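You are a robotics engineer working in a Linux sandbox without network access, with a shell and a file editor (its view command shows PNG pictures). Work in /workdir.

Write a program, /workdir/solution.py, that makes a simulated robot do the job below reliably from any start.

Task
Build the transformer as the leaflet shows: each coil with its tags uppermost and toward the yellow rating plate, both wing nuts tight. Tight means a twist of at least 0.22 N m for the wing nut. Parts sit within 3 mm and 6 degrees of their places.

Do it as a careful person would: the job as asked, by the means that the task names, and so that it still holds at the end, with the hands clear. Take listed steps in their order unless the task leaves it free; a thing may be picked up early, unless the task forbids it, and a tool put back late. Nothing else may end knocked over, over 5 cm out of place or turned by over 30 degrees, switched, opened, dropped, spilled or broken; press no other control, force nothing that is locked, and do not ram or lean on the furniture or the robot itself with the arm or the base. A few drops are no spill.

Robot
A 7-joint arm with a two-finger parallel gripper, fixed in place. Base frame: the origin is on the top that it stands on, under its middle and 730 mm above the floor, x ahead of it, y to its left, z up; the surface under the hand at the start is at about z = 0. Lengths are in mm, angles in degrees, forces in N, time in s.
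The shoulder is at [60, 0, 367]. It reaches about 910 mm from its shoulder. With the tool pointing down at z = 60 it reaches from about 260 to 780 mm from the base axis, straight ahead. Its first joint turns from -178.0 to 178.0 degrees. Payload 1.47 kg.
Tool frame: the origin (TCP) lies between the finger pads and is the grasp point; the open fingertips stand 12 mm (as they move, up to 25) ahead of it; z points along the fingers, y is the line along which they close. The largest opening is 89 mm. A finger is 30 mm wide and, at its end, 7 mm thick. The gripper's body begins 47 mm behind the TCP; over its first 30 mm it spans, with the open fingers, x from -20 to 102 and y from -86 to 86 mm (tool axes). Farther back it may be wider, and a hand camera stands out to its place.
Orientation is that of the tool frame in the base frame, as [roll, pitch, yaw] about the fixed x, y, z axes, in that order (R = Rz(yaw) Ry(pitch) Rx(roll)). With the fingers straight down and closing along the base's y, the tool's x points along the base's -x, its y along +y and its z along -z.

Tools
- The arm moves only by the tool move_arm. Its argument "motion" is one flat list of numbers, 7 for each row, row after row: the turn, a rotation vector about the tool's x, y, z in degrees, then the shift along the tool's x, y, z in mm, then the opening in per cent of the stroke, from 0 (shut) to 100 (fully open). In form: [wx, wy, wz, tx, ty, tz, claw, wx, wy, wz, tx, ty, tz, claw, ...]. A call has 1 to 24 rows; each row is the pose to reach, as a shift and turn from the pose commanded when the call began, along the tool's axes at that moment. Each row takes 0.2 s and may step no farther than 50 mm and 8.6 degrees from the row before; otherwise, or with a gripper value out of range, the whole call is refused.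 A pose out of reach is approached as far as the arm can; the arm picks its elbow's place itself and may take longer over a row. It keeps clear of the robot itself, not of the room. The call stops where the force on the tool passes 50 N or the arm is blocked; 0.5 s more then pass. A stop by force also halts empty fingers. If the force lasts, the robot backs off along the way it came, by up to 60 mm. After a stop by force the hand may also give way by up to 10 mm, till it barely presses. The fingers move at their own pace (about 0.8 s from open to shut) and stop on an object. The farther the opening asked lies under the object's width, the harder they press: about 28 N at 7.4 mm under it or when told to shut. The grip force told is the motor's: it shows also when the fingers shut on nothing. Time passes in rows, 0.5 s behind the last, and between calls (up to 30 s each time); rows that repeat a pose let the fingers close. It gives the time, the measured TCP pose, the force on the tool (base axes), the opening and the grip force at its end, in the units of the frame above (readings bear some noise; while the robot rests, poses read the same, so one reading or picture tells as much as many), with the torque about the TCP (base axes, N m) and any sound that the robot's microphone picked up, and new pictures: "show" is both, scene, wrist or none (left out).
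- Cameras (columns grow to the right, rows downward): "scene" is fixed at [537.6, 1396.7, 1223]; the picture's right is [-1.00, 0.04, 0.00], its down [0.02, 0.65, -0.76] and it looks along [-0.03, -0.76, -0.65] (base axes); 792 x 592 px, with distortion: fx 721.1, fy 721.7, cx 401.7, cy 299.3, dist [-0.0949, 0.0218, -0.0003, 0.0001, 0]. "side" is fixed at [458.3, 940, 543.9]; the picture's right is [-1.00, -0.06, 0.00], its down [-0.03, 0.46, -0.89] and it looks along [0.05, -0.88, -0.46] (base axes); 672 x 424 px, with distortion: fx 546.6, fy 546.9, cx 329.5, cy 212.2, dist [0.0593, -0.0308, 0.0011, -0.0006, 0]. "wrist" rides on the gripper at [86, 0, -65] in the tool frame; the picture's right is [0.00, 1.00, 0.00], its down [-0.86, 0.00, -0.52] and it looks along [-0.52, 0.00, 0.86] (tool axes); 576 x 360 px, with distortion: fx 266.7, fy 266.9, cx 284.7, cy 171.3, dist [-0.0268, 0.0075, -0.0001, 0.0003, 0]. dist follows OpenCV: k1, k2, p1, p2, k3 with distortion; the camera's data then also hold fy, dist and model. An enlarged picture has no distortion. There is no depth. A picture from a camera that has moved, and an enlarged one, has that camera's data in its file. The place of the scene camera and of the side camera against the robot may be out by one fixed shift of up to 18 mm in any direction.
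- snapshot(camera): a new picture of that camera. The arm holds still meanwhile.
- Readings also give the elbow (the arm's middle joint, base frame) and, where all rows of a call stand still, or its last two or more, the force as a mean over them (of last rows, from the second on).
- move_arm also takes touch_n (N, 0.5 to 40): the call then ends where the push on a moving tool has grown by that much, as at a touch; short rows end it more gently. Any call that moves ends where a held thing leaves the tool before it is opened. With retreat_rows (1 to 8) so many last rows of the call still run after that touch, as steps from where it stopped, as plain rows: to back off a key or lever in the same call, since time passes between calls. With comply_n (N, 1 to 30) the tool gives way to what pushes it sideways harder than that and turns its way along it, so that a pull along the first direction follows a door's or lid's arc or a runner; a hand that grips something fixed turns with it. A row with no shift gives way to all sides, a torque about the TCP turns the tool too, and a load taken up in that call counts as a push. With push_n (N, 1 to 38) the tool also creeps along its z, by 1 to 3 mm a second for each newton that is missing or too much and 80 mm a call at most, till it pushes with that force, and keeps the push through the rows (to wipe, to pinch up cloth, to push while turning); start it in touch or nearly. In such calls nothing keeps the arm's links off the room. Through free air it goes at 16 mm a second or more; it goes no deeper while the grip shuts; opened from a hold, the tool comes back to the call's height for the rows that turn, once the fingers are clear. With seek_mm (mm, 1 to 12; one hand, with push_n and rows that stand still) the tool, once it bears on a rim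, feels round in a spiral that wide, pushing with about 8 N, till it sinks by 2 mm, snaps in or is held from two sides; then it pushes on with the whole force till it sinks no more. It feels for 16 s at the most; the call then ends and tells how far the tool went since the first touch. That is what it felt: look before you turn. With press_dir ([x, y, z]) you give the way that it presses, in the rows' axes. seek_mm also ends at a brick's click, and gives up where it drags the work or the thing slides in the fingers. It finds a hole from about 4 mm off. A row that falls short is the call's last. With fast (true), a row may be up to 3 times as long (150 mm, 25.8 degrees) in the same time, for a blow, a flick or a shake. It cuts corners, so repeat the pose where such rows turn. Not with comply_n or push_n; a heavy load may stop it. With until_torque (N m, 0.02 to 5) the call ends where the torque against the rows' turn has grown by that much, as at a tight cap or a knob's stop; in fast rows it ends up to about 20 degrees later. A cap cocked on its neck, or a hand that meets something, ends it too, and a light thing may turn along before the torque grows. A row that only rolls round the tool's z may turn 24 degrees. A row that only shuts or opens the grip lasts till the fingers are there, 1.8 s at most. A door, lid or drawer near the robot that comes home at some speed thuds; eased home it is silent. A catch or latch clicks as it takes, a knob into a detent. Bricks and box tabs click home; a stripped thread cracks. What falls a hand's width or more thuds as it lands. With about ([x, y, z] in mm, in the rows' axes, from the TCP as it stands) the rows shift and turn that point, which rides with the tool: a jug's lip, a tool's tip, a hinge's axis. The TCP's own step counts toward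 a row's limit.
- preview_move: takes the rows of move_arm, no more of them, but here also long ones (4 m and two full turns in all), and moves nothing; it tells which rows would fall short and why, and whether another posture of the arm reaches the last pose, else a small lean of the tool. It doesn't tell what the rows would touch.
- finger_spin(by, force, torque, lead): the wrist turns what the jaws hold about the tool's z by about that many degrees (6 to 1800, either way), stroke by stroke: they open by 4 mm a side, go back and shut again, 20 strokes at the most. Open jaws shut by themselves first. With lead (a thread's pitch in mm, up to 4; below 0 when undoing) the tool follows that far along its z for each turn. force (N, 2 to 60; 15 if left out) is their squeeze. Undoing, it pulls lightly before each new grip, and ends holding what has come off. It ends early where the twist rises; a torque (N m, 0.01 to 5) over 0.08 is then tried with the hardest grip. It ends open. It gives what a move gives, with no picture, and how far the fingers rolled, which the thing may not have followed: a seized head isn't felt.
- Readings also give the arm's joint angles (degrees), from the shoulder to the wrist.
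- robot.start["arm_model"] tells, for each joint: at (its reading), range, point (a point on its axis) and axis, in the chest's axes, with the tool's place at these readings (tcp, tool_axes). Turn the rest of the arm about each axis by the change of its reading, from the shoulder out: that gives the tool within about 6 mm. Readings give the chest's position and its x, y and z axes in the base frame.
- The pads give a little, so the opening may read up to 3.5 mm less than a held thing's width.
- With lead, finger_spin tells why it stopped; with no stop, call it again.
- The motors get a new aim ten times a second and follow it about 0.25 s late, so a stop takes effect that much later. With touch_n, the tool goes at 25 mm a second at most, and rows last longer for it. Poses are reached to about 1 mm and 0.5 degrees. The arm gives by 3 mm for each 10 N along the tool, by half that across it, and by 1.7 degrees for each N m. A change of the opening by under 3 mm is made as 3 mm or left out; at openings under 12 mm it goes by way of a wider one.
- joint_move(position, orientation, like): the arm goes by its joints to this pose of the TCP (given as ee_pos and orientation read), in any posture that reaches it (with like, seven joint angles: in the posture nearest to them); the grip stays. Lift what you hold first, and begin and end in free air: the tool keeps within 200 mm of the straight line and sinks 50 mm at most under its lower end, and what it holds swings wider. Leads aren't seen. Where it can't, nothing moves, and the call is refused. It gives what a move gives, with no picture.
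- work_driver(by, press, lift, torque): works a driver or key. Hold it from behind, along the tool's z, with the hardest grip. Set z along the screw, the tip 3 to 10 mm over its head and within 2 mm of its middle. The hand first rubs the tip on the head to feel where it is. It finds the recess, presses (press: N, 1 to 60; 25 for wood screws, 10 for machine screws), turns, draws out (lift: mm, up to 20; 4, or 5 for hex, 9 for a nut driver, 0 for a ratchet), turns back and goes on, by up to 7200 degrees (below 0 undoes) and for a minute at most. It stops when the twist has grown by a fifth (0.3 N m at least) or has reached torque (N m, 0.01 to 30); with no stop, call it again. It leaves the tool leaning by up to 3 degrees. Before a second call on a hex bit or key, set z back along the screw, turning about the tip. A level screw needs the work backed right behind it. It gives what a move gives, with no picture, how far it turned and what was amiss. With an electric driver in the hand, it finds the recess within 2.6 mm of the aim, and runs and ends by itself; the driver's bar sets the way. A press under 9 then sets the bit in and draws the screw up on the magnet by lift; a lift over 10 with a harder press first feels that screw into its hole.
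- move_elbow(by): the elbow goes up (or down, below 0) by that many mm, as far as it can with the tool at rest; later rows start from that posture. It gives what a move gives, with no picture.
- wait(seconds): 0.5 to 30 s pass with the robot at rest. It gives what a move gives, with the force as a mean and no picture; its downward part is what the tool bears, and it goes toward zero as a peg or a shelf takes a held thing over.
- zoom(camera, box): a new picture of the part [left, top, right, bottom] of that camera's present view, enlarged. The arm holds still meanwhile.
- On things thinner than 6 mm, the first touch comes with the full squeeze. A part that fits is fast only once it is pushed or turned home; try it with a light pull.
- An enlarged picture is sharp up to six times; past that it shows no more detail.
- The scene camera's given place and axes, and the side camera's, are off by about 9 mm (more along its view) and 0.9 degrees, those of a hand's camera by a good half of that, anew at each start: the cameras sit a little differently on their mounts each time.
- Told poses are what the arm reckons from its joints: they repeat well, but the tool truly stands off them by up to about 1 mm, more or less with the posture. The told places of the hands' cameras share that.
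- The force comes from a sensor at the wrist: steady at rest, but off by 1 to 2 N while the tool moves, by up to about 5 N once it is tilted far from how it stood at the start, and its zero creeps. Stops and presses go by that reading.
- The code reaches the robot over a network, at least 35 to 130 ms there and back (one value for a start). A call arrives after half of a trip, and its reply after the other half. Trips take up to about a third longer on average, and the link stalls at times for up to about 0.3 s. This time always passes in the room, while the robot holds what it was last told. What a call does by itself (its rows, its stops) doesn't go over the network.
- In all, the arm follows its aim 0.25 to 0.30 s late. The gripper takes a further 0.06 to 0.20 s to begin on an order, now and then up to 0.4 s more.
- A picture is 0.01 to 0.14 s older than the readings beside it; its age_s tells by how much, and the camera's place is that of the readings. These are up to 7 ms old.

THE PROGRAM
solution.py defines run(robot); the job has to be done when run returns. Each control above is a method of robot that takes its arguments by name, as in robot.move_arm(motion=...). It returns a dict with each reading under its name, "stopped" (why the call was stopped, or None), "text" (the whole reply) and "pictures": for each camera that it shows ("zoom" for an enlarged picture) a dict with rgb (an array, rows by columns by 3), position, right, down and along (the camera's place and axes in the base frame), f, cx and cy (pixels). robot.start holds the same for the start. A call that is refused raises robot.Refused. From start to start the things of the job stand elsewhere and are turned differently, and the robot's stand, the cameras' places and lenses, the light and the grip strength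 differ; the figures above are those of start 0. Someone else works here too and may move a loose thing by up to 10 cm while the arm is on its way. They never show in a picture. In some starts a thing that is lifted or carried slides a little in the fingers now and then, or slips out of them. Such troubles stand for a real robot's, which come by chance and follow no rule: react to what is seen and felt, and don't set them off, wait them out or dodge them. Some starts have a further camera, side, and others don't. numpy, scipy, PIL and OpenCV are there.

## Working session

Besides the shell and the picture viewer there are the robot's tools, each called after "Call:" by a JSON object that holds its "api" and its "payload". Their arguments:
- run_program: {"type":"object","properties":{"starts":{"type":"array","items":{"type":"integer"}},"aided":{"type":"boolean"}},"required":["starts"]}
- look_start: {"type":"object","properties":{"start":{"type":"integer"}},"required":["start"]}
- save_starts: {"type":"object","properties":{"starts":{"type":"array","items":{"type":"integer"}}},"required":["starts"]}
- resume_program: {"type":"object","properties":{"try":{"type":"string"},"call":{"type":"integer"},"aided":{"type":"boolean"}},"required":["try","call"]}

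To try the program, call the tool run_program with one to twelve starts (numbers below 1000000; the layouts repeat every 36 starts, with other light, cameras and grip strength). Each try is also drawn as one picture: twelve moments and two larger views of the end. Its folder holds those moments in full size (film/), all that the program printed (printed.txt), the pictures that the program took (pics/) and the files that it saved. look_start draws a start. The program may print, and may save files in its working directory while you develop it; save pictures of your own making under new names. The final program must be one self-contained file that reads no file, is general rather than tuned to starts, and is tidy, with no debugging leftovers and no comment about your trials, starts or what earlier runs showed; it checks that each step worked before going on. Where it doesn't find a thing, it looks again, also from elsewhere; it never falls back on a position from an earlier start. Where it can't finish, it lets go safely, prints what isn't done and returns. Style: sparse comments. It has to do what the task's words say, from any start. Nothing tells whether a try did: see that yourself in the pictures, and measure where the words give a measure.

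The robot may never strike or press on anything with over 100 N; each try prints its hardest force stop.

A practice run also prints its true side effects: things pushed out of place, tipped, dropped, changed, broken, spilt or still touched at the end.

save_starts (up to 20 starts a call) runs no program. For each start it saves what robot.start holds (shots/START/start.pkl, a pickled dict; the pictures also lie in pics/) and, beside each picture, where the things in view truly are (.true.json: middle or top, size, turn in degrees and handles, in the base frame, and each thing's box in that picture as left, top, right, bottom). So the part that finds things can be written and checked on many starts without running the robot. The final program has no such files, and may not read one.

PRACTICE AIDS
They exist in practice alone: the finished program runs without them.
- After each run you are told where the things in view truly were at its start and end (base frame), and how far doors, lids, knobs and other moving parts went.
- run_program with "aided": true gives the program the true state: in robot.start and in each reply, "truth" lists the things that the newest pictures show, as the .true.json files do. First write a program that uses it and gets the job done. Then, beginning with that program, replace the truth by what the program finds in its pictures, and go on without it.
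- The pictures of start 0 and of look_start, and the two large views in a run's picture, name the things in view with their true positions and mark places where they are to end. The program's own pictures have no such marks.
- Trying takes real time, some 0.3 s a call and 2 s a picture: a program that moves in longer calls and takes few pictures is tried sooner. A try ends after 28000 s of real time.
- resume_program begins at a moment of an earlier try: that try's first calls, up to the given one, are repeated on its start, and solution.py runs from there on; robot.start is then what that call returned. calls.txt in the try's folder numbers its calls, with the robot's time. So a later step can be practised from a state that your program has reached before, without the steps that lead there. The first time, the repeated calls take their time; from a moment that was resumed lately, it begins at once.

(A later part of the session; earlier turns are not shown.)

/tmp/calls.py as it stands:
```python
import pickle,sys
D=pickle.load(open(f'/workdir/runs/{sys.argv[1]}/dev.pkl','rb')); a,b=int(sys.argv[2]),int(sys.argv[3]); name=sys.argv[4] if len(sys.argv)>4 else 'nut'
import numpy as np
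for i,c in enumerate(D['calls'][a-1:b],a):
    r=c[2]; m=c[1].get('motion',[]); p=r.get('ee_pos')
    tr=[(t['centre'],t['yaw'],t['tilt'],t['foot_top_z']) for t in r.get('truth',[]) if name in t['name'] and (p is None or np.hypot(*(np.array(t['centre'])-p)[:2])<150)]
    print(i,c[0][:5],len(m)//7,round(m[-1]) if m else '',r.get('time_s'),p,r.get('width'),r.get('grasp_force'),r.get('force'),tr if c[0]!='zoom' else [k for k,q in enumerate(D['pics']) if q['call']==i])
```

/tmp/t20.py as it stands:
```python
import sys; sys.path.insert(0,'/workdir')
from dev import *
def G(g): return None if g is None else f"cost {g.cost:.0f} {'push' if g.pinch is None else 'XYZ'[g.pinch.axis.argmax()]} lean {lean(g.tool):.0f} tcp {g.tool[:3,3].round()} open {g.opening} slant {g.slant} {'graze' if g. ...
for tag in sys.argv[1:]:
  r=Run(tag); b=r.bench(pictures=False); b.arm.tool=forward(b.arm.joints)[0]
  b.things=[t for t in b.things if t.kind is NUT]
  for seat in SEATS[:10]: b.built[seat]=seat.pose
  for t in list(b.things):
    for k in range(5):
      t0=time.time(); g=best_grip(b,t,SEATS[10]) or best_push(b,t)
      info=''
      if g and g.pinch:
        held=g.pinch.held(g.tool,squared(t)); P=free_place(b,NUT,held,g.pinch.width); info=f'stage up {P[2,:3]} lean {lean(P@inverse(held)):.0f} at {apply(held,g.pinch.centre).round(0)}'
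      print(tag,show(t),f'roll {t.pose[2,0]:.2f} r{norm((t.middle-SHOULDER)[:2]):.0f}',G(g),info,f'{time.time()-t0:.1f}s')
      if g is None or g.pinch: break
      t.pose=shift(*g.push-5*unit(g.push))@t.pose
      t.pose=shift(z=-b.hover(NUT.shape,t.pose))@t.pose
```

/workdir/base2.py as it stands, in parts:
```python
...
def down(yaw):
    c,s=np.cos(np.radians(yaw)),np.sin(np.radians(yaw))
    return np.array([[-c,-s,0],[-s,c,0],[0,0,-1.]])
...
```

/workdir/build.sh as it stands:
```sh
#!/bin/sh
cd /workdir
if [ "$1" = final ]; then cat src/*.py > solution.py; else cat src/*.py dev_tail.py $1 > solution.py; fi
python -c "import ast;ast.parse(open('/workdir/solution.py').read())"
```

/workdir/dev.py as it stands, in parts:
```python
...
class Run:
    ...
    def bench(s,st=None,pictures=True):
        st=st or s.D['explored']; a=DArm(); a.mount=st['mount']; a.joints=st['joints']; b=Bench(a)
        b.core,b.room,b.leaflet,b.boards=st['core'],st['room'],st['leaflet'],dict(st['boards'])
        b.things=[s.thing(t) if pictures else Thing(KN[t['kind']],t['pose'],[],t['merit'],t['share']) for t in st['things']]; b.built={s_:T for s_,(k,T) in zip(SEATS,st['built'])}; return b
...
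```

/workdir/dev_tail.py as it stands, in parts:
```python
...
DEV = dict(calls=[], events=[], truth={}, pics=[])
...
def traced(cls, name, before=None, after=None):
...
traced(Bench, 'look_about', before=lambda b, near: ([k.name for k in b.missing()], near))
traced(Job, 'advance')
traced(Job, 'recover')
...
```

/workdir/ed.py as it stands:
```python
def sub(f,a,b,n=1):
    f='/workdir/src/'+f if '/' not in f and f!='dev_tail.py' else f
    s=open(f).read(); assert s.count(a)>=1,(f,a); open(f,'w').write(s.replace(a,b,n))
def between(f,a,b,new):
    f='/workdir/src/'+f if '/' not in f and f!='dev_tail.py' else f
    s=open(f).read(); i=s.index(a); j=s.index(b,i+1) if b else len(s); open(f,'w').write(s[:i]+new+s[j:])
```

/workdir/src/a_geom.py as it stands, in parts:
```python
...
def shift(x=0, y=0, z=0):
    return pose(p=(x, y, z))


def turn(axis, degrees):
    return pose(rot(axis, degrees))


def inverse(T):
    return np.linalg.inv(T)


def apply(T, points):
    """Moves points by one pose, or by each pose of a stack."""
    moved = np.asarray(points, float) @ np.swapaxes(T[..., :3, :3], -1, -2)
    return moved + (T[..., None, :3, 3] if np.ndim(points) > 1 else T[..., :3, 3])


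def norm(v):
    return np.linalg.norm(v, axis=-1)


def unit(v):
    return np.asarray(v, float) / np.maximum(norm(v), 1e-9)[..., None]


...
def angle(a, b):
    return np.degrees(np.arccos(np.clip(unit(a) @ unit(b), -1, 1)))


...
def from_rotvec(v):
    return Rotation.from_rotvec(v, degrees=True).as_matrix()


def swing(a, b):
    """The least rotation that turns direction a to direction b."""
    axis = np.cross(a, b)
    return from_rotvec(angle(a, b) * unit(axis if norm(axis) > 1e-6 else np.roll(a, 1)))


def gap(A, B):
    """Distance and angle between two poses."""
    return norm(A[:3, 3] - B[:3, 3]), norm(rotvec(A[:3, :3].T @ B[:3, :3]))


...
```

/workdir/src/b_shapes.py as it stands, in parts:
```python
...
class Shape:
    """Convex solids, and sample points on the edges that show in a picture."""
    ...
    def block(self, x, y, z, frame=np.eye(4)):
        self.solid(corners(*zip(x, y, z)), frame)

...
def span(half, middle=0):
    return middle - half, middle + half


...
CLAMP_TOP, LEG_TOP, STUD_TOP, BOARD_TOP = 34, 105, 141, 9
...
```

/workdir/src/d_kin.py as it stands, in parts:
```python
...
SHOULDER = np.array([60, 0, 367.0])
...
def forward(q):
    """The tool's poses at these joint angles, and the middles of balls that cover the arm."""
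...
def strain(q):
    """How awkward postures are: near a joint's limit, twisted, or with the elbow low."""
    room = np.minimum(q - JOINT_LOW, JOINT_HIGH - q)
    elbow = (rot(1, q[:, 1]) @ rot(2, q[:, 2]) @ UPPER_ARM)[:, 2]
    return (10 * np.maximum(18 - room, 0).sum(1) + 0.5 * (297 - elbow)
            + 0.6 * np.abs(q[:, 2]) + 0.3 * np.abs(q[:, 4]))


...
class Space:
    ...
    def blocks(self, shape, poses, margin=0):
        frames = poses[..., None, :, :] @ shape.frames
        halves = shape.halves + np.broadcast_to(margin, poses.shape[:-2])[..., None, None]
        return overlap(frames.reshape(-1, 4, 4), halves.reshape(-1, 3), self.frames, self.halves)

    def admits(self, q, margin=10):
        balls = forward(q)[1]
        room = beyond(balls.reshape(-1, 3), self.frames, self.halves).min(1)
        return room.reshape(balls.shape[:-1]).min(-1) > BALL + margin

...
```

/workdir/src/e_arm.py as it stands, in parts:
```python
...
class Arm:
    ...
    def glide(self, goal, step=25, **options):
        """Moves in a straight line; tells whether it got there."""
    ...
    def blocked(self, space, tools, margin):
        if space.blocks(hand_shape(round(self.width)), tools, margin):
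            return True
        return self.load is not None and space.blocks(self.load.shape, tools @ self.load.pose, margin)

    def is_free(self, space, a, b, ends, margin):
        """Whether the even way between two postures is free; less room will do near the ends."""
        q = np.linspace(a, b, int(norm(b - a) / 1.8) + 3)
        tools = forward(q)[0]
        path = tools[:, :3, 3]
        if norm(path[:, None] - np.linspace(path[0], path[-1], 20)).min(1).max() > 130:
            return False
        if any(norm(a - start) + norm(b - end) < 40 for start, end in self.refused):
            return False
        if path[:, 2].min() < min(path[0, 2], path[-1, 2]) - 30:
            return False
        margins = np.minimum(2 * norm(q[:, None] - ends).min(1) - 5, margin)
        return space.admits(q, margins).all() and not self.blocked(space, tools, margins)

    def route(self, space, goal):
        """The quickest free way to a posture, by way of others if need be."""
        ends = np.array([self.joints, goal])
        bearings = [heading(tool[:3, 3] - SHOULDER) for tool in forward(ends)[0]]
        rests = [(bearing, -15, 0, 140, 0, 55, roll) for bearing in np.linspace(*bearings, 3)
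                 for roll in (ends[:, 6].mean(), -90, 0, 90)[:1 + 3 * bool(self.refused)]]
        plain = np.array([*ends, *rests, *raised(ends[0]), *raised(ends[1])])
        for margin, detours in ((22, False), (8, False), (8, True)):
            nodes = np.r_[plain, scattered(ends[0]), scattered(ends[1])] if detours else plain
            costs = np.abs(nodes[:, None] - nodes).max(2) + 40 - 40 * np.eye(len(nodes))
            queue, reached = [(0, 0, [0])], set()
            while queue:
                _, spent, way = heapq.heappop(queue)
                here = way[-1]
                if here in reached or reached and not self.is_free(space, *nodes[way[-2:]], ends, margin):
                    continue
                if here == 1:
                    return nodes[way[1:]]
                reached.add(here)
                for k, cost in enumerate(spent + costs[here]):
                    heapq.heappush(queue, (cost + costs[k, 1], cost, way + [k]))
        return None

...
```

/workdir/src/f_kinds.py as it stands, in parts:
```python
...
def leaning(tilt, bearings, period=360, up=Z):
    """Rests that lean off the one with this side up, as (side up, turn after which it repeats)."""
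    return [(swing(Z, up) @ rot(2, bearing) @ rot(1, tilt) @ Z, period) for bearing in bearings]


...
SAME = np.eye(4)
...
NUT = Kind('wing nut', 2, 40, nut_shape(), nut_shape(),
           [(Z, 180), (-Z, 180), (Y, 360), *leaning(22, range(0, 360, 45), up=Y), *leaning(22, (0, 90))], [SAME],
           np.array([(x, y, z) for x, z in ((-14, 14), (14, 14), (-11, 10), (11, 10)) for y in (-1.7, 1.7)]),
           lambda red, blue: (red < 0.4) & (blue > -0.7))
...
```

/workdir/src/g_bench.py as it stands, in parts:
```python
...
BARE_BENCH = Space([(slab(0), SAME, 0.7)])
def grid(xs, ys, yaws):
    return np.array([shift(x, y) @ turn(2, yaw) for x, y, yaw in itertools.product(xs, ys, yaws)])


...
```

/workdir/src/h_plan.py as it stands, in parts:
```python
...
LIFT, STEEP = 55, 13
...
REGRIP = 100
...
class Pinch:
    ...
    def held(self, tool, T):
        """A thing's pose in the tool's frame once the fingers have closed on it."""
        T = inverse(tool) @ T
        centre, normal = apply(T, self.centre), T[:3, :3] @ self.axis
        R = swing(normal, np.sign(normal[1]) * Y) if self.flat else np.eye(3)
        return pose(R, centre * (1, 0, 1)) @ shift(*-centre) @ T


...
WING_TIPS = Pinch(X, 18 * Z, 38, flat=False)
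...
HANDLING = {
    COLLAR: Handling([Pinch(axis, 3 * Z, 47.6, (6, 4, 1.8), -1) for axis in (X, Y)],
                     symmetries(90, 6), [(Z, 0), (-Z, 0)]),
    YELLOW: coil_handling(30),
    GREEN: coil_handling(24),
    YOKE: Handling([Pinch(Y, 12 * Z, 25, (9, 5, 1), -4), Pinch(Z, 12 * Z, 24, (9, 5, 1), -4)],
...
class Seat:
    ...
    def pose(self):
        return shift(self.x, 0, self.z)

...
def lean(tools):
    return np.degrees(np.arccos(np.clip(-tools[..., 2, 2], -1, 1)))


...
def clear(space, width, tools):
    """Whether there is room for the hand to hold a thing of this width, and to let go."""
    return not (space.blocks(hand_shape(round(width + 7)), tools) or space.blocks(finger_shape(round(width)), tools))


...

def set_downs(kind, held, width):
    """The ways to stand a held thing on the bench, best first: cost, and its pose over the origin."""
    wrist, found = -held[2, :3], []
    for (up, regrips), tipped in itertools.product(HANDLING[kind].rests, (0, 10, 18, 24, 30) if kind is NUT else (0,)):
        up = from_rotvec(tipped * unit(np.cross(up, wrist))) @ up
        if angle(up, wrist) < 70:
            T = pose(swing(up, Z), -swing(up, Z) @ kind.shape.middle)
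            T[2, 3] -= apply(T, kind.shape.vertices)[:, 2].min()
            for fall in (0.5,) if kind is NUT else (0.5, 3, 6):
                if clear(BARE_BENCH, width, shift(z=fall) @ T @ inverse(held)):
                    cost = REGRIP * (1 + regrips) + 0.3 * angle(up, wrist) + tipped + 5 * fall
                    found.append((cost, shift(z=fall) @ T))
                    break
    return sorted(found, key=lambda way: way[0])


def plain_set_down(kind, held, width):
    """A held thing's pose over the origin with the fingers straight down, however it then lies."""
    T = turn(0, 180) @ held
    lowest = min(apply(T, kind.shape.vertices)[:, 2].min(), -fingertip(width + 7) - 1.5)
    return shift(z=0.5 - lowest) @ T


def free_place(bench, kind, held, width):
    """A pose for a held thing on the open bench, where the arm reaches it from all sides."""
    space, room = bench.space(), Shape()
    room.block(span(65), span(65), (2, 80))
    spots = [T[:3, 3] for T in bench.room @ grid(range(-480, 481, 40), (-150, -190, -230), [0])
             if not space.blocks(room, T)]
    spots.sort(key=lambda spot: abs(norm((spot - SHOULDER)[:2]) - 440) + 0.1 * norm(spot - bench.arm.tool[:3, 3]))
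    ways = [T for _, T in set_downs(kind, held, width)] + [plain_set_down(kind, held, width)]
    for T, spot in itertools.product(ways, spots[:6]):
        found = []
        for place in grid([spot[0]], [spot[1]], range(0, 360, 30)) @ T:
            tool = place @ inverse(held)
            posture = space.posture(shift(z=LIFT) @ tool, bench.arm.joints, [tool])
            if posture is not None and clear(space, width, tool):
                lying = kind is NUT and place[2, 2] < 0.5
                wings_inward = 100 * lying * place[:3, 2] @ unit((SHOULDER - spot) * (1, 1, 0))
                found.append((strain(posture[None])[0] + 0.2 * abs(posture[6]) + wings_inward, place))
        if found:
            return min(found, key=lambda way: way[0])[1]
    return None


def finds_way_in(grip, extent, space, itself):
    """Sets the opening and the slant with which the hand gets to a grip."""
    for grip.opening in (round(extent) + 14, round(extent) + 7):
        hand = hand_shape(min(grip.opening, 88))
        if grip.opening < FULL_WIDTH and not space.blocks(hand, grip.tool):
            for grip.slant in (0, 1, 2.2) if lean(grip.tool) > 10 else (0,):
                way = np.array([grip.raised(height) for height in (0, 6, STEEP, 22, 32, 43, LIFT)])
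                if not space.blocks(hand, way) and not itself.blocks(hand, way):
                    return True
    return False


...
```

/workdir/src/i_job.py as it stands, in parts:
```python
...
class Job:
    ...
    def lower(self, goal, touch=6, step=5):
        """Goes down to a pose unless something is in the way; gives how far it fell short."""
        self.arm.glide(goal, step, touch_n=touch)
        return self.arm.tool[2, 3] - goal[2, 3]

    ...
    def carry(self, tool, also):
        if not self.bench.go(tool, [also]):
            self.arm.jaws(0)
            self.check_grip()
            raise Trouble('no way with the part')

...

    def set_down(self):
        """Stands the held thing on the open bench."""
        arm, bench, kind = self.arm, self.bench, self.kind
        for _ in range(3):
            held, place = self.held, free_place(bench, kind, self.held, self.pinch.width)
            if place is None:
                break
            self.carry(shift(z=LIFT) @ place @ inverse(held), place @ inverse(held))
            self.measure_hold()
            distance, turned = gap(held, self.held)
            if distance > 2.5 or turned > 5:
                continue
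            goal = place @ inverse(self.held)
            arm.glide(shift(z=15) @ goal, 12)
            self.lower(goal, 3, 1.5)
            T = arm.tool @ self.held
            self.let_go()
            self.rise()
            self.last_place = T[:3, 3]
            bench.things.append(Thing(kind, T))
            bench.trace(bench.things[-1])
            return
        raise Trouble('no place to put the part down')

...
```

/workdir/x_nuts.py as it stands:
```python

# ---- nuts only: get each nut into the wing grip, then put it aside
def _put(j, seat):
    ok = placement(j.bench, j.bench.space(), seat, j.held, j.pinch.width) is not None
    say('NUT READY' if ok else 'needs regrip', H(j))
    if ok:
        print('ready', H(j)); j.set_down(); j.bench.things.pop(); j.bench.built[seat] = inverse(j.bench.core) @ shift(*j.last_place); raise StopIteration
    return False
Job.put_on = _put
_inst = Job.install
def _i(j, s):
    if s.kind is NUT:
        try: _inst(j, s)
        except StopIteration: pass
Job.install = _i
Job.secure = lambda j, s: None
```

```bash
cd /workdir && cat > /tmp/e4.py <<'EOF'
import sys; sys.path.insert(0,'/workdir')
from ed import *
sub('f_kinds.py','''           [(Z, 180), (-Z, 180), (Y, 360), *leaning(22, range(0, 360, 45), up=Y), *leaning(22, (0, 90))], [SAME],''',
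'''           [(Z, 180), (-Z, 180), (Y, 360), *leaning(22, range(0, 360, 45), up=Y), *leaning(20, (0, 90)),
            *leaning(43, (0, 30, -30))], [SAME],''')
between('e_arm.py','    def is_free','    def route','''    def fits(self, space, q, margins):
        return space.admits(q, margins).all() and not self.blocked(space, forward(q)[0], margins)

    def is_free(self, space, a, b, ends, least, margin):
        """Whether the even way between two postures is free; less room will do near the ends."""
        q = np.linspace(a, b, int(norm(b - a) / 1.8) + 3)
        path = forward(q)[0][:, :3, 3]
        if norm(path[:, None] - np.linspace(path[0], path[-1], 20)).min(1).max() > 130:
            return False
        if any(norm(a - start) + norm(b - end) < 40 for start, end in self.refused):
            return False
        if path[:, 2].min() < min(path[0, 2], path[-1, 2]) - 30:
            return False
        return self.fits(space, q, np.minimum((2 * norm(q[:, None] - ends) + least).min(1), margin))

''')
sub('e_arm.py','''        bearings = [heading''','''        least = next((room for room in (-2, -8, -15) if self.fits(space, self.joints, room)), -25) - 3, -5
        bearings = [heading''')
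sub('e_arm.py','*nodes[way[-2:]], ends, margin)','*nodes[way[-2:]], ends, least, margin)')
between('h_plan.py','def set_downs','def plain_set_down','''def set_downs(kind, held, width):
    """The ways to stand a held thing on the bench, best first: cost, and its pose over the origin."""
    wrist, found = -held[2, :3], []
    for (up, regrips), tipped in itertools.product(HANDLING[kind].rests, range(0, 49, 6)):
        if tipped > (0 if kind is not NUT or regrips else 48 if width == WING_TIPS.width else 24):
            continue
        up = from_rotvec(tipped * unit(np.cross(up, wrist))) @ up
        if angle(up, wrist) < (76 if tipped > 30 else 70):
            T = pose(swing(up, Z), -swing(up, Z) @ kind.shape.middle)
            T[2, 3] -= apply(T, kind.shape.vertices)[:, 2].min()
            for fall in (-2,) if tipped else (0.5,) if kind is NUT else (0.5, 3, 6):
                if clear(BARE_BENCH, width, shift(z=fall) @ T @ inverse(held)):
                    cost = REGRIP * (1 + regrips) + 0.3 * angle(up, wrist) + tipped + 5 * max(fall, 0)
                    found.append((cost, shift(z=fall) @ T))
                    break
    return sorted(found, key=lambda way: way[0])


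''')
between('h_plan.py','def free_place','def finds_way_in','''def free_spots(bench, size):
    """Open places on the bench and the boards, where the arm reaches from all sides; near ones first."""
    space, room, spots = bench.space(), Shape(), []
    room.block(span(size), span(size), (2, 80))
    decks = [bench.room @ grid(range(-560, 561, 40), range(-260, 101, 40), [0])]
    decks += [shift(z=BOARD_TOP) @ board @ grid(range(size - 130, 131 - size, 20), range(size - 110, 111 - size, 20), [0])
              for board in bench.boards.values()]
    places = [T for T in np.concatenate(decks) if not space.blocks(room, T)]
    places.sort(key=lambda T: max(abs(norm((T[:3, 3] - SHOULDER)[:2]) - 450), 50) + 0.3 * gap(T, bench.arm.tool)[0])
    for T in places:
        if all(norm(T[:3, 3] - spot) > 70 for spot in spots):
            spots.append(T[:3, 3])
    return spots[:6]


def free_place(bench, kind, held, width):
    """A pose in which to set a held thing down."""
    space, spots = bench.space(), free_spots(bench, 45 if kind is NUT else 65)
    ways = [T for _, T in set_downs(kind, held, width)] + [plain_set_down(kind, held, width)]
    for T, spot in itertools.product(ways, spots):
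        found = []
        for place in shift(*spot) @ turn(2, range(0, 360, 30)) @ T:
            tool = place @ inverse(held)
            posture = space.posture(shift(z=LIFT) @ tool, bench.arm.joints, [tool])
            if posture is not None and clear(space, width, tool):
                lying = kind is NUT and place[2, 2] < 0.5
                wings_inward = 100 * lying * place[:3, 2] @ unit((SHOULDER - spot) * (1, 1, 0))
                found.append((strain(posture[None])[0] + 0.2 * abs(posture[6]) + wings_inward, place))
        if found:
            return min(found, key=lambda way: way[0])[1]
    return None


''')
sub('i_job.py','''            self.lower(goal, 3, 1.5)
            T = arm.tool @ self.held
''','''            self.lower(goal, 3, 1.5)
            T = arm.tool @ self.held
            if self.pinch is WING_TIPS and T[2, 2] > 0.5:
                self.stand_up(T[:3, 2])
''')
sub('i_job.py','''    def set_down(self):''','''    def stand_up(self, axis):
        """Draws the tips of a tipped nut over its rim, so that it turns upright in the fingers."""
        arm = self.arm
        stroke = 19 * np.radians(max(angle(axis, Z) - 10, 0))
        arm.glide(shift(z=-1.2) @ arm.tool)
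        arm.glide(shift(*-stroke * unit(axis * (1, 1, 0))) @ arm.tool, 1.5, touch_n=15)

    def set_down(self):''')
sub('i_job.py','''            self.carry(shift(z=LIFT) @ place @ inverse(held), place @ inverse(held))''','''            self.carry(shift(z=LIFT + 3) @ place @ inverse(held), place @ inverse(held))''')
EOF
python /tmp/e4.py;  python /tmp/t20.py 020_start0 020_start1 020_start17 020_start7 018_start11 012_start31 | cut -c1-220; python /tmp/calls.py 021_start1 95 200 | grep -B6 -A3 "^[0-9]* move_ 2 51" | cut -c1-200| head -50
```

```text
020_start0 wing nut [788.3 294.7   7.5] tilt 90 yaw 141 m79 s0.76 roll -0.00 r786 cost 349 X lean 22 tcp [784. 290.  29.] open 52 slant 0 graze  stage up [0. 1. 0.] lean 22 at [ 5.  0. 25.] 0.9s
020_start0 wing nut [ 192.5 -266.6   10.6] tilt 1 yaw 21 m78 s0.82 roll 0.00 r298 cost 2 Y lean 0 tcp [ 192. -267.   36.] open 29 slant 0   stage up [0. 0. 1.] lean 0 at [ 0.  0. 20.] 0.8s
020_start1 wing nut [407.5 558.6   7.5] tilt 92 yaw 92 m70 s0.71 roll 0.02 r658 cost 167 X lean 0 tcp [424. 559.  25.] open 52 slant 0 graze  stage up [0.   0.74 0.67] lean 42 at [ 9.  0. 18.] 1.1s
020_start1 wing nut [390.1 -47.7   8.2] tilt 87 yaw -137 m74 s0.76 roll 0.28 r334 cost -23 push lean 0 tcp [357. -48.  35.] open 0 slant 0  [45.  0.  0.]  0.1s
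020_start1 wing nut [430.1 -47.7   7.8] tilt 87 yaw -137 m74 s0.76 roll 0.28 r373 cost 145 X lean 0 tcp [422. -38.  25.] open 51 slant 0 graze  stage up [0.09 0.3  0.95] lean 69 at [-5.  0. 17.] 1.9s
020_start17 wing nut [163.8 525.3   7.4] tilt 91 yaw -96 m63 s0.74 roll -0.26 r535 cost 154 X lean 0 tcp [151. 527.  25.] open 52 slant 0 graze  stage up [-0.11  0.39  0.91] lean 67 at [-5.  0. 18.] 1.1s
020_start17 wing nut [ 296.2 -142.6    6.6] tilt 118 yaw 16 m83 s0.80 roll -0.02 r276 cost 177 X lean 0 tcp [ 299. -154.   25.] open 52 slant 0 graze  stage up [-0.01  0.74  0.67] lean 70 at [-5.  0. 22.] 1.4s
020_start7 wing nut [647.8 278.9   6.4] tilt 117 yaw 109 m71 s0.74 roll 0.00 r651 cost 178 X lean 0 tcp [659. 283.  25.] open 52 slant 0 graze  stage up [0.   0.74 0.67] lean 69 at [-5.  0. 22.] 0.9s
020_start7 wing nut [ 171.4 -369.6    9. ] tilt 81 yaw 76 m55 s0.63 roll 0.36 r386 cost 356 Z lean 22 tcp [ 169. -377.   30.] open 37 slant 0 graze  stage up [0. 1. 0.] lean 0 at [ 0. -0. 22.] 0.7s
018_start11 wing nut [583.6 355.2   7.6] tilt 89 yaw 101 m78 s0.75 roll 0.00 r633 cost 145 X lean 0 tcp [591. 357.  25.] open 52 slant 0 graze  stage up [0.   0.41 0.91] lean 66 at [ 0.  0. 18.] 1.9s
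018_start11 wing nut [  93.1 -205.8   19.4] tilt 0 yaw 38 m86 s0.80 roll 0.00 r208 cost 26 Y lean 0 tcp [  93. -206.   44.] open 29 slant 0   stage up [0. 0. 1.] lean 0 at [-0.  0. 20.] 1.7s
012_start31 wing nut [453.5 303.   10.4] tilt 91 yaw 21 m65 s0.69 roll -0.07 r497 cost -23 push lean 0 tcp [467. 280.  35.] open 0 slant 0  [-22.  39.   0.]  0.1s
012_start31 wing nut [433.5 337.6   7.5] tilt 91 yaw 21 m65 s0.69 roll -0.07 r503 cost 146 X lean 0 tcp [436. 331.  25.] open 52 slant 0 graze  stage up [-0.03  0.41  0.91] lean 67 at [ 0.  0. 18.] 2.6s
012_start31 wing nut [  94.2 -143.7   17.7] tilt 2 yaw 46 m83 s0.79 roll -0.03 r148 cost 158 Y lean 30 tcp [  74. -165.   38.] open 29 slant 0   stage up [0. 0. 1.] lean 30 at [-5. -0. 21.] 1.4s
131 zoom 0  None None None None None [60]
132 joint 0  232.8 [354.2, 233.5, 283.8] 37.5 27.1 [0.3, -0.2, -0.4] [([355.0, 233.0, 266.0], 9.0, 91, [254.0, 279.0])]
133 joint 0  235.4 [90.3, 505.8, 79.9] 37.5 27.5 [0.1, -0.3, -0.6] [([89.0, 426.0, 11.0], 90.0, 0, [0.0, 21.0]), ([91.0, 506.0, 62.0], 148.0, 91, [50.0, 75.0])]
134 zoom 0  None None None None None [61]
135 move_ 4 0 237.5 [91.3, 505.4, 40.4] 37.5 27.9 [0.5, 0.0, -0.2] [([89.0, 426.0, 11.0], 90.0, 0, [0.0, 21.0]), ([92.0, 506.0, 23.0], 148.0, 89, [11.0, 35.0])]
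136 move_ 11 0 240.3 [90.4, 505.3, 25.9] 37.5 28.2 [0.3, -0.2, -0.3] [([89.0, 426.0, 11.0], 90.0, 0, [0.0, 21.0]), ([91.0, 506.0, 8.0], 148.0, 90, [-4.0, 20.0])]
137 move_ 2 51 241.6 [90.4, 505.4, 25.9] 45.6 0.0 [0.2, -0.1, -0.1] [([89.0, 426.0, 11.0], 90.0, 0, [0.0, 21.0]), ([91.0, 506.0, 7.0], 148.0, 90, [-5.0, 20.0])]
138 move_ 5 51 243.2 [89.8, 504.7, 80.3] 45.6 0.1 [0.2, -0.2, -0.4] [([89.0, 426.0, 11.0], 90.0, 0, [0.0, 21.0]), ([91.0, 506.0, 7.0], 148.0, 90, [-5.0, 20.0])]
139 zoom 0  None None None None None [62]
140 joint 0  248.0 [81.8, 374.8, 283.9] 45.6 0.1 [0.3, 0.0, -0.3] [([89.0, 426.0, 11.0], 90.0, 0, [0.0, 21.0]), ([91.0, 506.0, 7.0], 148.0, 90, [-5.0, 20.0])]
--
157 joint 0  270.7 [116.8, 494.4, 162.3] 37.5 28.0 [0.2, -0.2, -1.1] [([89.0, 426.0, 11.0], 90.0, 0, [0.0, 21.0]), ([126.0, 494.0, 146.0], 121.0, 49, [125.0, 167.0])]
158 joint 0  272.1 [84.2, 557.1, 232.1] 37.5 27.7 [0.1, -0.1, -0.9] [([89.0, 426.0, 11.0], 90.0, 0, [0.0, 21.0]), ([94.0, 567.0, 219.0], 121.0, 24, [204.0, 233.0])]
159 joint 0  273.3 [82.0, 497.5, 81.5] 37.5 27.4 [0.2, 0.2, -0.7] [([89.0, 426.0, 11.0], 90.0, 0, [0.0, 21.0]), ([91.0, 507.0, 68.0], 121.0, 23, [53.0, 82.0])]
160 zoom 0  None None None None None [67]
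161 move_ 4 0 275.9 [81.4, 495.7, 43.4] 37.5 27.7 [0.1, -0.2, -1.0] [([89.0, 426.0, 11.0], 90.0, 0, [0.0, 21.0]), ([91.0, 505.0, 29.0], 122.0, 24, [15.0, 44.0])]
162 move_ 11 0 278.7 [82.5, 497.2, 29.0] 37.5 27.8 [0.4, 0.0, -0.7] [([89.0, 426.0, 11.0], 90.0, 0, [0.0, 21.0]), ([92.0, 507.0, 15.0], 121.0, 24, [0.0, 29.0])]
163 move_ 2 51 280.1 [82.5, 497.3, 29.0] 45.6 0.0 [0.4, 0.0, -0.6] [([89.0, 426.0, 11.0], 90.0, 0, [0.0, 21.0]), ([94.0, 507.0, 11.0], 119.0, 0, [0.0, 21.0])]
164 move_ 5 51 281.8 [82.6, 496.4, 83.3] 45.6 0.1 [0.4, 0.0, -0.8] [([89.0, 426.0, 11.0], 90.0, 0, [0.0, 21.0]), ([94.0, 507.0, 11.0], 119.0, 0, [0.0, 21.0])]
165 zoom 0  None None None None None [68]
166 joint 0  285.1 [82.0, 497.0, 234.0] 45.6 0.1 [0.1, 0.2, -0.9] [([89.0, 426.0, 11.0], 90.0, 0, [0.0, 21.0]), ([94.0, 507.0, 11.0], 119.0, 0, [0.0, 21.0])]
```

```bash
cd /workdir && python - <<'EOF'
import sys; sys.path.insert(0,'/workdir')
from ed import *
sub('dev_tail.py',"traced(Job, 'advance')","""def TR(j): return [(t['tilt'], t['centre']) for t in [c for c in DEV['calls'] if c[0] != 'zoom'][-1][2].get('truth', []) if 'nut' in t['name'] and norm(np.array(t['centre']) - j.arm.tool[:3, 3]) < 70]
traced(Job, 'stand_up', before=lambda j, a: f"tipped {angle(a, Z):.0f} lean {lean(j.arm.tool):.0f} z {j.arm.tool[2,3]:.1f} {TR(j)} F {j.arm.force}", after=lambda j, r, a: f"{TR(j)} z {j.arm.tool[2,3]:.1f} F {j.arm.force} F0 {DEV['calls'][-2][2]['force']}")
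traced(Job, 'advance')""")
EOF
./build.sh x_nuts.py
```

```text
(no output)
```

Call:
{"api": "run_program", "payload": {"starts": [17,1,21,18], "aided": true}}

```text
start 17: the program ran to its end; ended at 608 s after 384 calls; force stops 0; side effects: none; picture: runs/022_start17/film.png
truly, at the start (base frame, mm): fibre collar middle [240.0, 415.0, 19.0], turned -90.0 degrees; fibre collar middle [240.0, 495.0, 19.0], turned -90.0 degrees; yellow coil middle [279.0, 587.0, 24.0], turned 88.0 degrees; green coil middle [182.0, 628.0, 20.0], turned 73.0 degrees; fibre collar middle [214.0, 86.0, 19.0], turned -89.0 degrees; fibre collar middle [216.0, 6.0, 19.0], turned -89.0 degrees; yellow coil middle [343.0, 83.0, 24.0], turned -54.0 degrees; green coil middle [374.0, -9.0, 21.0], turned 84.0 degrees; laminated yoke middle [296.0, 680.0, 12.0], turned 35.0 degrees; clamp strap middle [303.0, -82.0, 20.0], turned 1.0 degrees; wing nut middle [163.0, 526.0, 7.0], turned -96.0 degrees; wing nut middle [297.0, -142.0, 7.0], turned 16.0 degrees; transformer leaflet middle [540.0, 343.0, 133.0], turned -95.0 degrees; transformer core middle [280.0, 250.0, 70.0], turned -90.0 degrees; coil board middle [285.0, 500.0, 10.0], turned -90.0 degrees; yoke board middle [261.0, 2.0, 10.0], turned -89.0 degrees
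truly, at the end (base frame, mm): fibre collar middle [240.0, 415.0, 19.0], turned -90.0 degrees; fibre collar middle [240.0, 495.0, 19.0], turned -90.0 degrees; yellow coil middle [279.0, 587.0, 24.0], turned 88.0 degrees; green coil middle [182.0, 628.0, 20.0], turned 73.0 degrees; fibre collar middle [214.0, 86.0, 19.0], turned -89.0 degrees; fibre collar middle [216.0, 6.0, 19.0], turned -89.0 degrees; yellow coil middle [343.0, 83.0, 24.0], turned -54.0 degrees; green coil middle [374.0, -9.0, 21.0], turned 84.0 degrees; laminated yoke middle [296.0, 680.0, 12.0], turned 35.0 degrees; clamp strap middle [303.0, -82.0, 20.0], turned 1.0 degrees; wing nut middle [97.0, 498.0, 11.0], turned -90.0 degrees; wing nut middle [376.0, -264.0, 11.0], turned 150.0 degrees; yoke board middle [261.0, 2.0, 10.0], turned -89.0 degrees
explored t=104 pics=45 things=12 boards=2 leaflet=True
TROUBLE set_down the part slipped out
TROUBLE approach the part is not where it was
ready held [-0.7  0.  35.3] rot [ 0.  -1.1  0. ] w 4.0
TROUBLE set_down the part slipped out
TROUBLE set_down the part slipped out
ready held [ 0.   0.  34.9] rot [-0.  -0.2 -0. ] w 4.0
TROUBLE set_down the part slipped out
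ready held [ 0.4  0.  34.9] rot [ 0.   0.1 -0. ] w 4.0
t=608 real=666 cpu=159 calls=382

start 1: the program ran to its end; ended at 891 s after 580 calls; force stops 0; side effects: none; picture: runs/022_start1/film.png
truly, at the start (base frame, mm): fibre collar middle [242.0, 411.0, 19.0], turned -89.0 degrees; fibre collar middle [241.0, 491.0, 19.0], turned -89.0 degrees; yellow coil middle [385.0, 480.0, 24.0], turned -174.0 degrees; green coil middle [390.0, 678.0, 12.0], turned 120.0 degrees; fibre collar middle [230.0, 46.0, 19.0], turned -96.0 degrees; fibre collar middle [222.0, -33.0, 19.0], turned -96.0 degrees; yellow coil middle [351.0, 24.0, 24.0], turned 83.0 degrees; green coil middle [321.0, -43.0, 21.0], turned -96.0 degrees; laminated yoke middle [202.0, 640.0, 19.0], turned -37.0 degrees; clamp strap middle [298.0, -131.0, 20.0], turned -6.0 degrees; wing nut middle [408.0, 558.0, 8.0], turned 92.0 degrees; wing nut middle [390.0, -48.0, 7.0], turned -137.0 degrees; transformer core middle [280.0, 250.0, 70.0], turned -90.0 degrees; yoke board middle [267.0, -43.0, 10.0], turned -96.0 degrees; transformer leaflet middle [563.0, 365.0, 133.0], turned -88.0 degrees
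truly, at the end (base frame, mm): fibre collar middle [242.0, 411.0, 19.0], turned -89.0 degrees; fibre collar middle [241.0, 491.0, 19.0], turned -89.0 degrees; yellow coil middle [385.0, 480.0, 24.0], turned -174.0 degrees; green coil middle [390.0, 678.0, 12.0], turned 120.0 degrees; fibre collar middle [230.0, 46.0, 19.0], turned -96.0 degrees; fibre collar middle [222.0, -33.0, 19.0], turned -96.0 degrees; yellow coil middle [351.0, 24.0, 24.0], turned 83.0 degrees; green coil middle [321.0, -43.0, 21.0], turned -96.0 degrees; laminated yoke middle [202.0, 640.0, 19.0], turned -37.0 degrees; clamp strap middle [298.0, -131.0, 20.0], turned -6.0 degrees; wing nut middle [93.0, 461.0, 11.0], turned 90.0 degrees; wing nut middle [383.0, -255.0, 11.0], turned 150.0 degrees; yoke board middle [267.0, -43.0, 10.0], turned -96.0 degrees
explored t=109 pics=43 things=12 boards=2 leaflet=True
TROUBLE set_down the part slipped out
TROUBLE set_down the part slipped out
ready held [ 0.   0.  35.1] rot [-0.  -1.4 -0. ] w 3.9
TROUBLE set_down the part slipped out
ready held [-0.3  0.  35.7] rot [-0.  -1.4  0. ] w 3.9
TROUBLE set_down the part slipped out
ready held [ 0.   0.  35.7] rot [-0.  -0.3  0. ] w 3.9
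t=891 real=991 cpu=218 calls=578

start 21: the program ran to its end; ended at 708 s after 464 calls; force stops 0; side effects: none; picture: runs/022_start21/film.png
truly, at the start (base frame, mm): fibre collar middle [498.0, 159.0, 19.0], turned -135.0 degrees; fibre collar middle [555.0, 216.0, 19.0], turned -135.0 degrees; yellow coil middle [646.0, 382.0, 15.0], turned 23.0 degrees; green coil middle [654.0, 85.0, 20.0], turned -127.0 degrees; fibre collar middle [245.0, -58.0, 19.0], turned -135.0 degrees; fibre collar middle [189.0, -115.0, 19.0], turned -135.0 degrees; yellow coil middle [316.0, -128.0, 24.0], turned -135.0 degrees; green coil middle [259.0, -185.0, 21.0], turned -135.0 degrees; laminated yoke middle [746.0, 254.0, 12.0], turned 153.0 degrees; clamp strap middle [186.0, -239.0, 20.0], turned -45.0 degrees; wing nut middle [538.0, 323.0, 7.0], turned -123.0 degrees; wing nut middle [199.0, -321.0, 8.0], turned 117.0 degrees; transformer leaflet middle [568.0, -220.0, 133.0], turned -133.0 degrees; transformer core middle [410.0, 14.0, 70.0], turned -135.0 degrees; yoke board middle [217.0, -150.0, 10.0], turned -135.0 degrees
truly, at the end (base frame, mm): fibre collar middle [498.0, 159.0, 19.0], turned -135.0 degrees; fibre collar middle [555.0, 216.0, 19.0], turned -135.0 degrees; yellow coil middle [646.0, 382.0, 15.0], turned 23.0 degrees; green coil middle [654.0, 85.0, 20.0], turned -127.0 degrees; fibre collar middle [245.0, -58.0, 19.0], turned -135.0 degrees; fibre collar middle [189.0, -115.0, 19.0], turned -135.0 degrees; yellow coil middle [316.0, -128.0, 24.0], turned -135.0 degrees; green coil middle [259.0, -185.0, 21.0], turned -135.0 degrees; laminated yoke middle [746.0, 254.0, 12.0], turned 153.0 degrees; clamp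 strap middle [186.0, -239.0, 20.0], turned -45.0 degrees; wing nut middle [430.0, 336.0, 11.0], turned 30.0 degrees; wing nut middle [146.0, -400.0, 11.0], turned -90.0 degrees; yoke board middle [217.0, -150.0, 10.0], turned -135.0 degrees
explored t=144 pics=75 things=12 boards=2 leaflet=True
ready held [-0.3  0.  35.3] rot [-0.  -0.2  0. ] w 3.9
ready held [ 0.2 -0.  35.5] rot [ 0.  -0.7  0. ] w 3.9
t=708 real=816 cpu=178 calls=464

start 18: the program ran to its end; ended at 289 s after 181 calls; force stops 0; side effects: none; picture: runs/022_start18/film.png
truly, at the start (base frame, mm): fibre collar middle [515.0, -240.0, 19.0], turned 180.0 degrees; fibre collar middle [595.0, -240.0, 19.0], turned 180.0 degrees; yellow coil middle [526.0, -398.0, 24.0], turned 178.0 degrees; green coil middle [709.0, -234.0, 21.0], turned 149.0 degrees; fibre collar middle [185.0, -240.0, 19.0], turned 180.0 degrees; fibre collar middle [105.0, -240.0, 19.0], turned 180.0 degrees; yellow coil middle [185.0, -340.0, 24.0], turned 180.0 degrees; green coil middle [105.0, -340.0, 21.0], turned 180.0 degrees; laminated yoke middle [674.0, -398.0, 21.0], turned -102.0 degrees; clamp strap middle [15.0, -325.0, 20.0], turned -90.0 degrees; wing nut middle [733.0, -311.0, 10.0], turned -91.0 degrees; wing nut middle [-60.0, -311.0, 8.0], turned -142.0 degrees; yoke board middle [100.0, -285.0, 10.0], turned 180.0 degrees; transformer core middle [350.0, -280.0, 70.0], turned 180.0 degrees; transformer leaflet middle [364.0, -561.0, 133.0], turned 176.0 degrees
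truly, at the end (base frame, mm): fibre collar middle [515.0, -240.0, 19.0], turned 180.0 degrees; fibre collar middle [595.0, -240.0, 19.0], turned 180.0 degrees; yellow coil middle [526.0, -398.0, 24.0], turned 178.0 degrees; green coil middle [709.0, -234.0, 21.0], turned 149.0 degrees; fibre collar middle [185.0, -240.0, 19.0], turned 180.0 degrees; fibre collar middle [105.0, -240.0, 19.0], turned 180.0 degrees; yellow coil middle [185.0, -340.0, 24.0], turned 180.0 degrees; green coil middle [105.0, -340.0, 21.0], turned 180.0 degrees; laminated yoke middle [674.0, -398.0, 21.0], turned -102.0 degrees; clamp strap middle [15.0, -325.0, 20.0], turned -90.0 degrees; wing nut middle [521.0, -120.0, 11.0], turned -180.0 degrees; wing nut middle [-84.0, -390.0, 11.0], turned -120.0 degrees; coil board middle [600.0, -285.0, 10.0], turned -180.0 degrees; transformer core middle [350.0, -280.0, 70.0], turned 180.0 degrees
explored t=99 pics=44 things=12 boards=2 leaflet=True
ready held [-0.3  0.  34.7] rot [ 0.  -1.3 -0. ] w 4.1
ready held [-0.1 -0.  35.2] rot [ 0.  -0.5  0. ] w 4.1
t=288 real=358 cpu=87 calls=180
```

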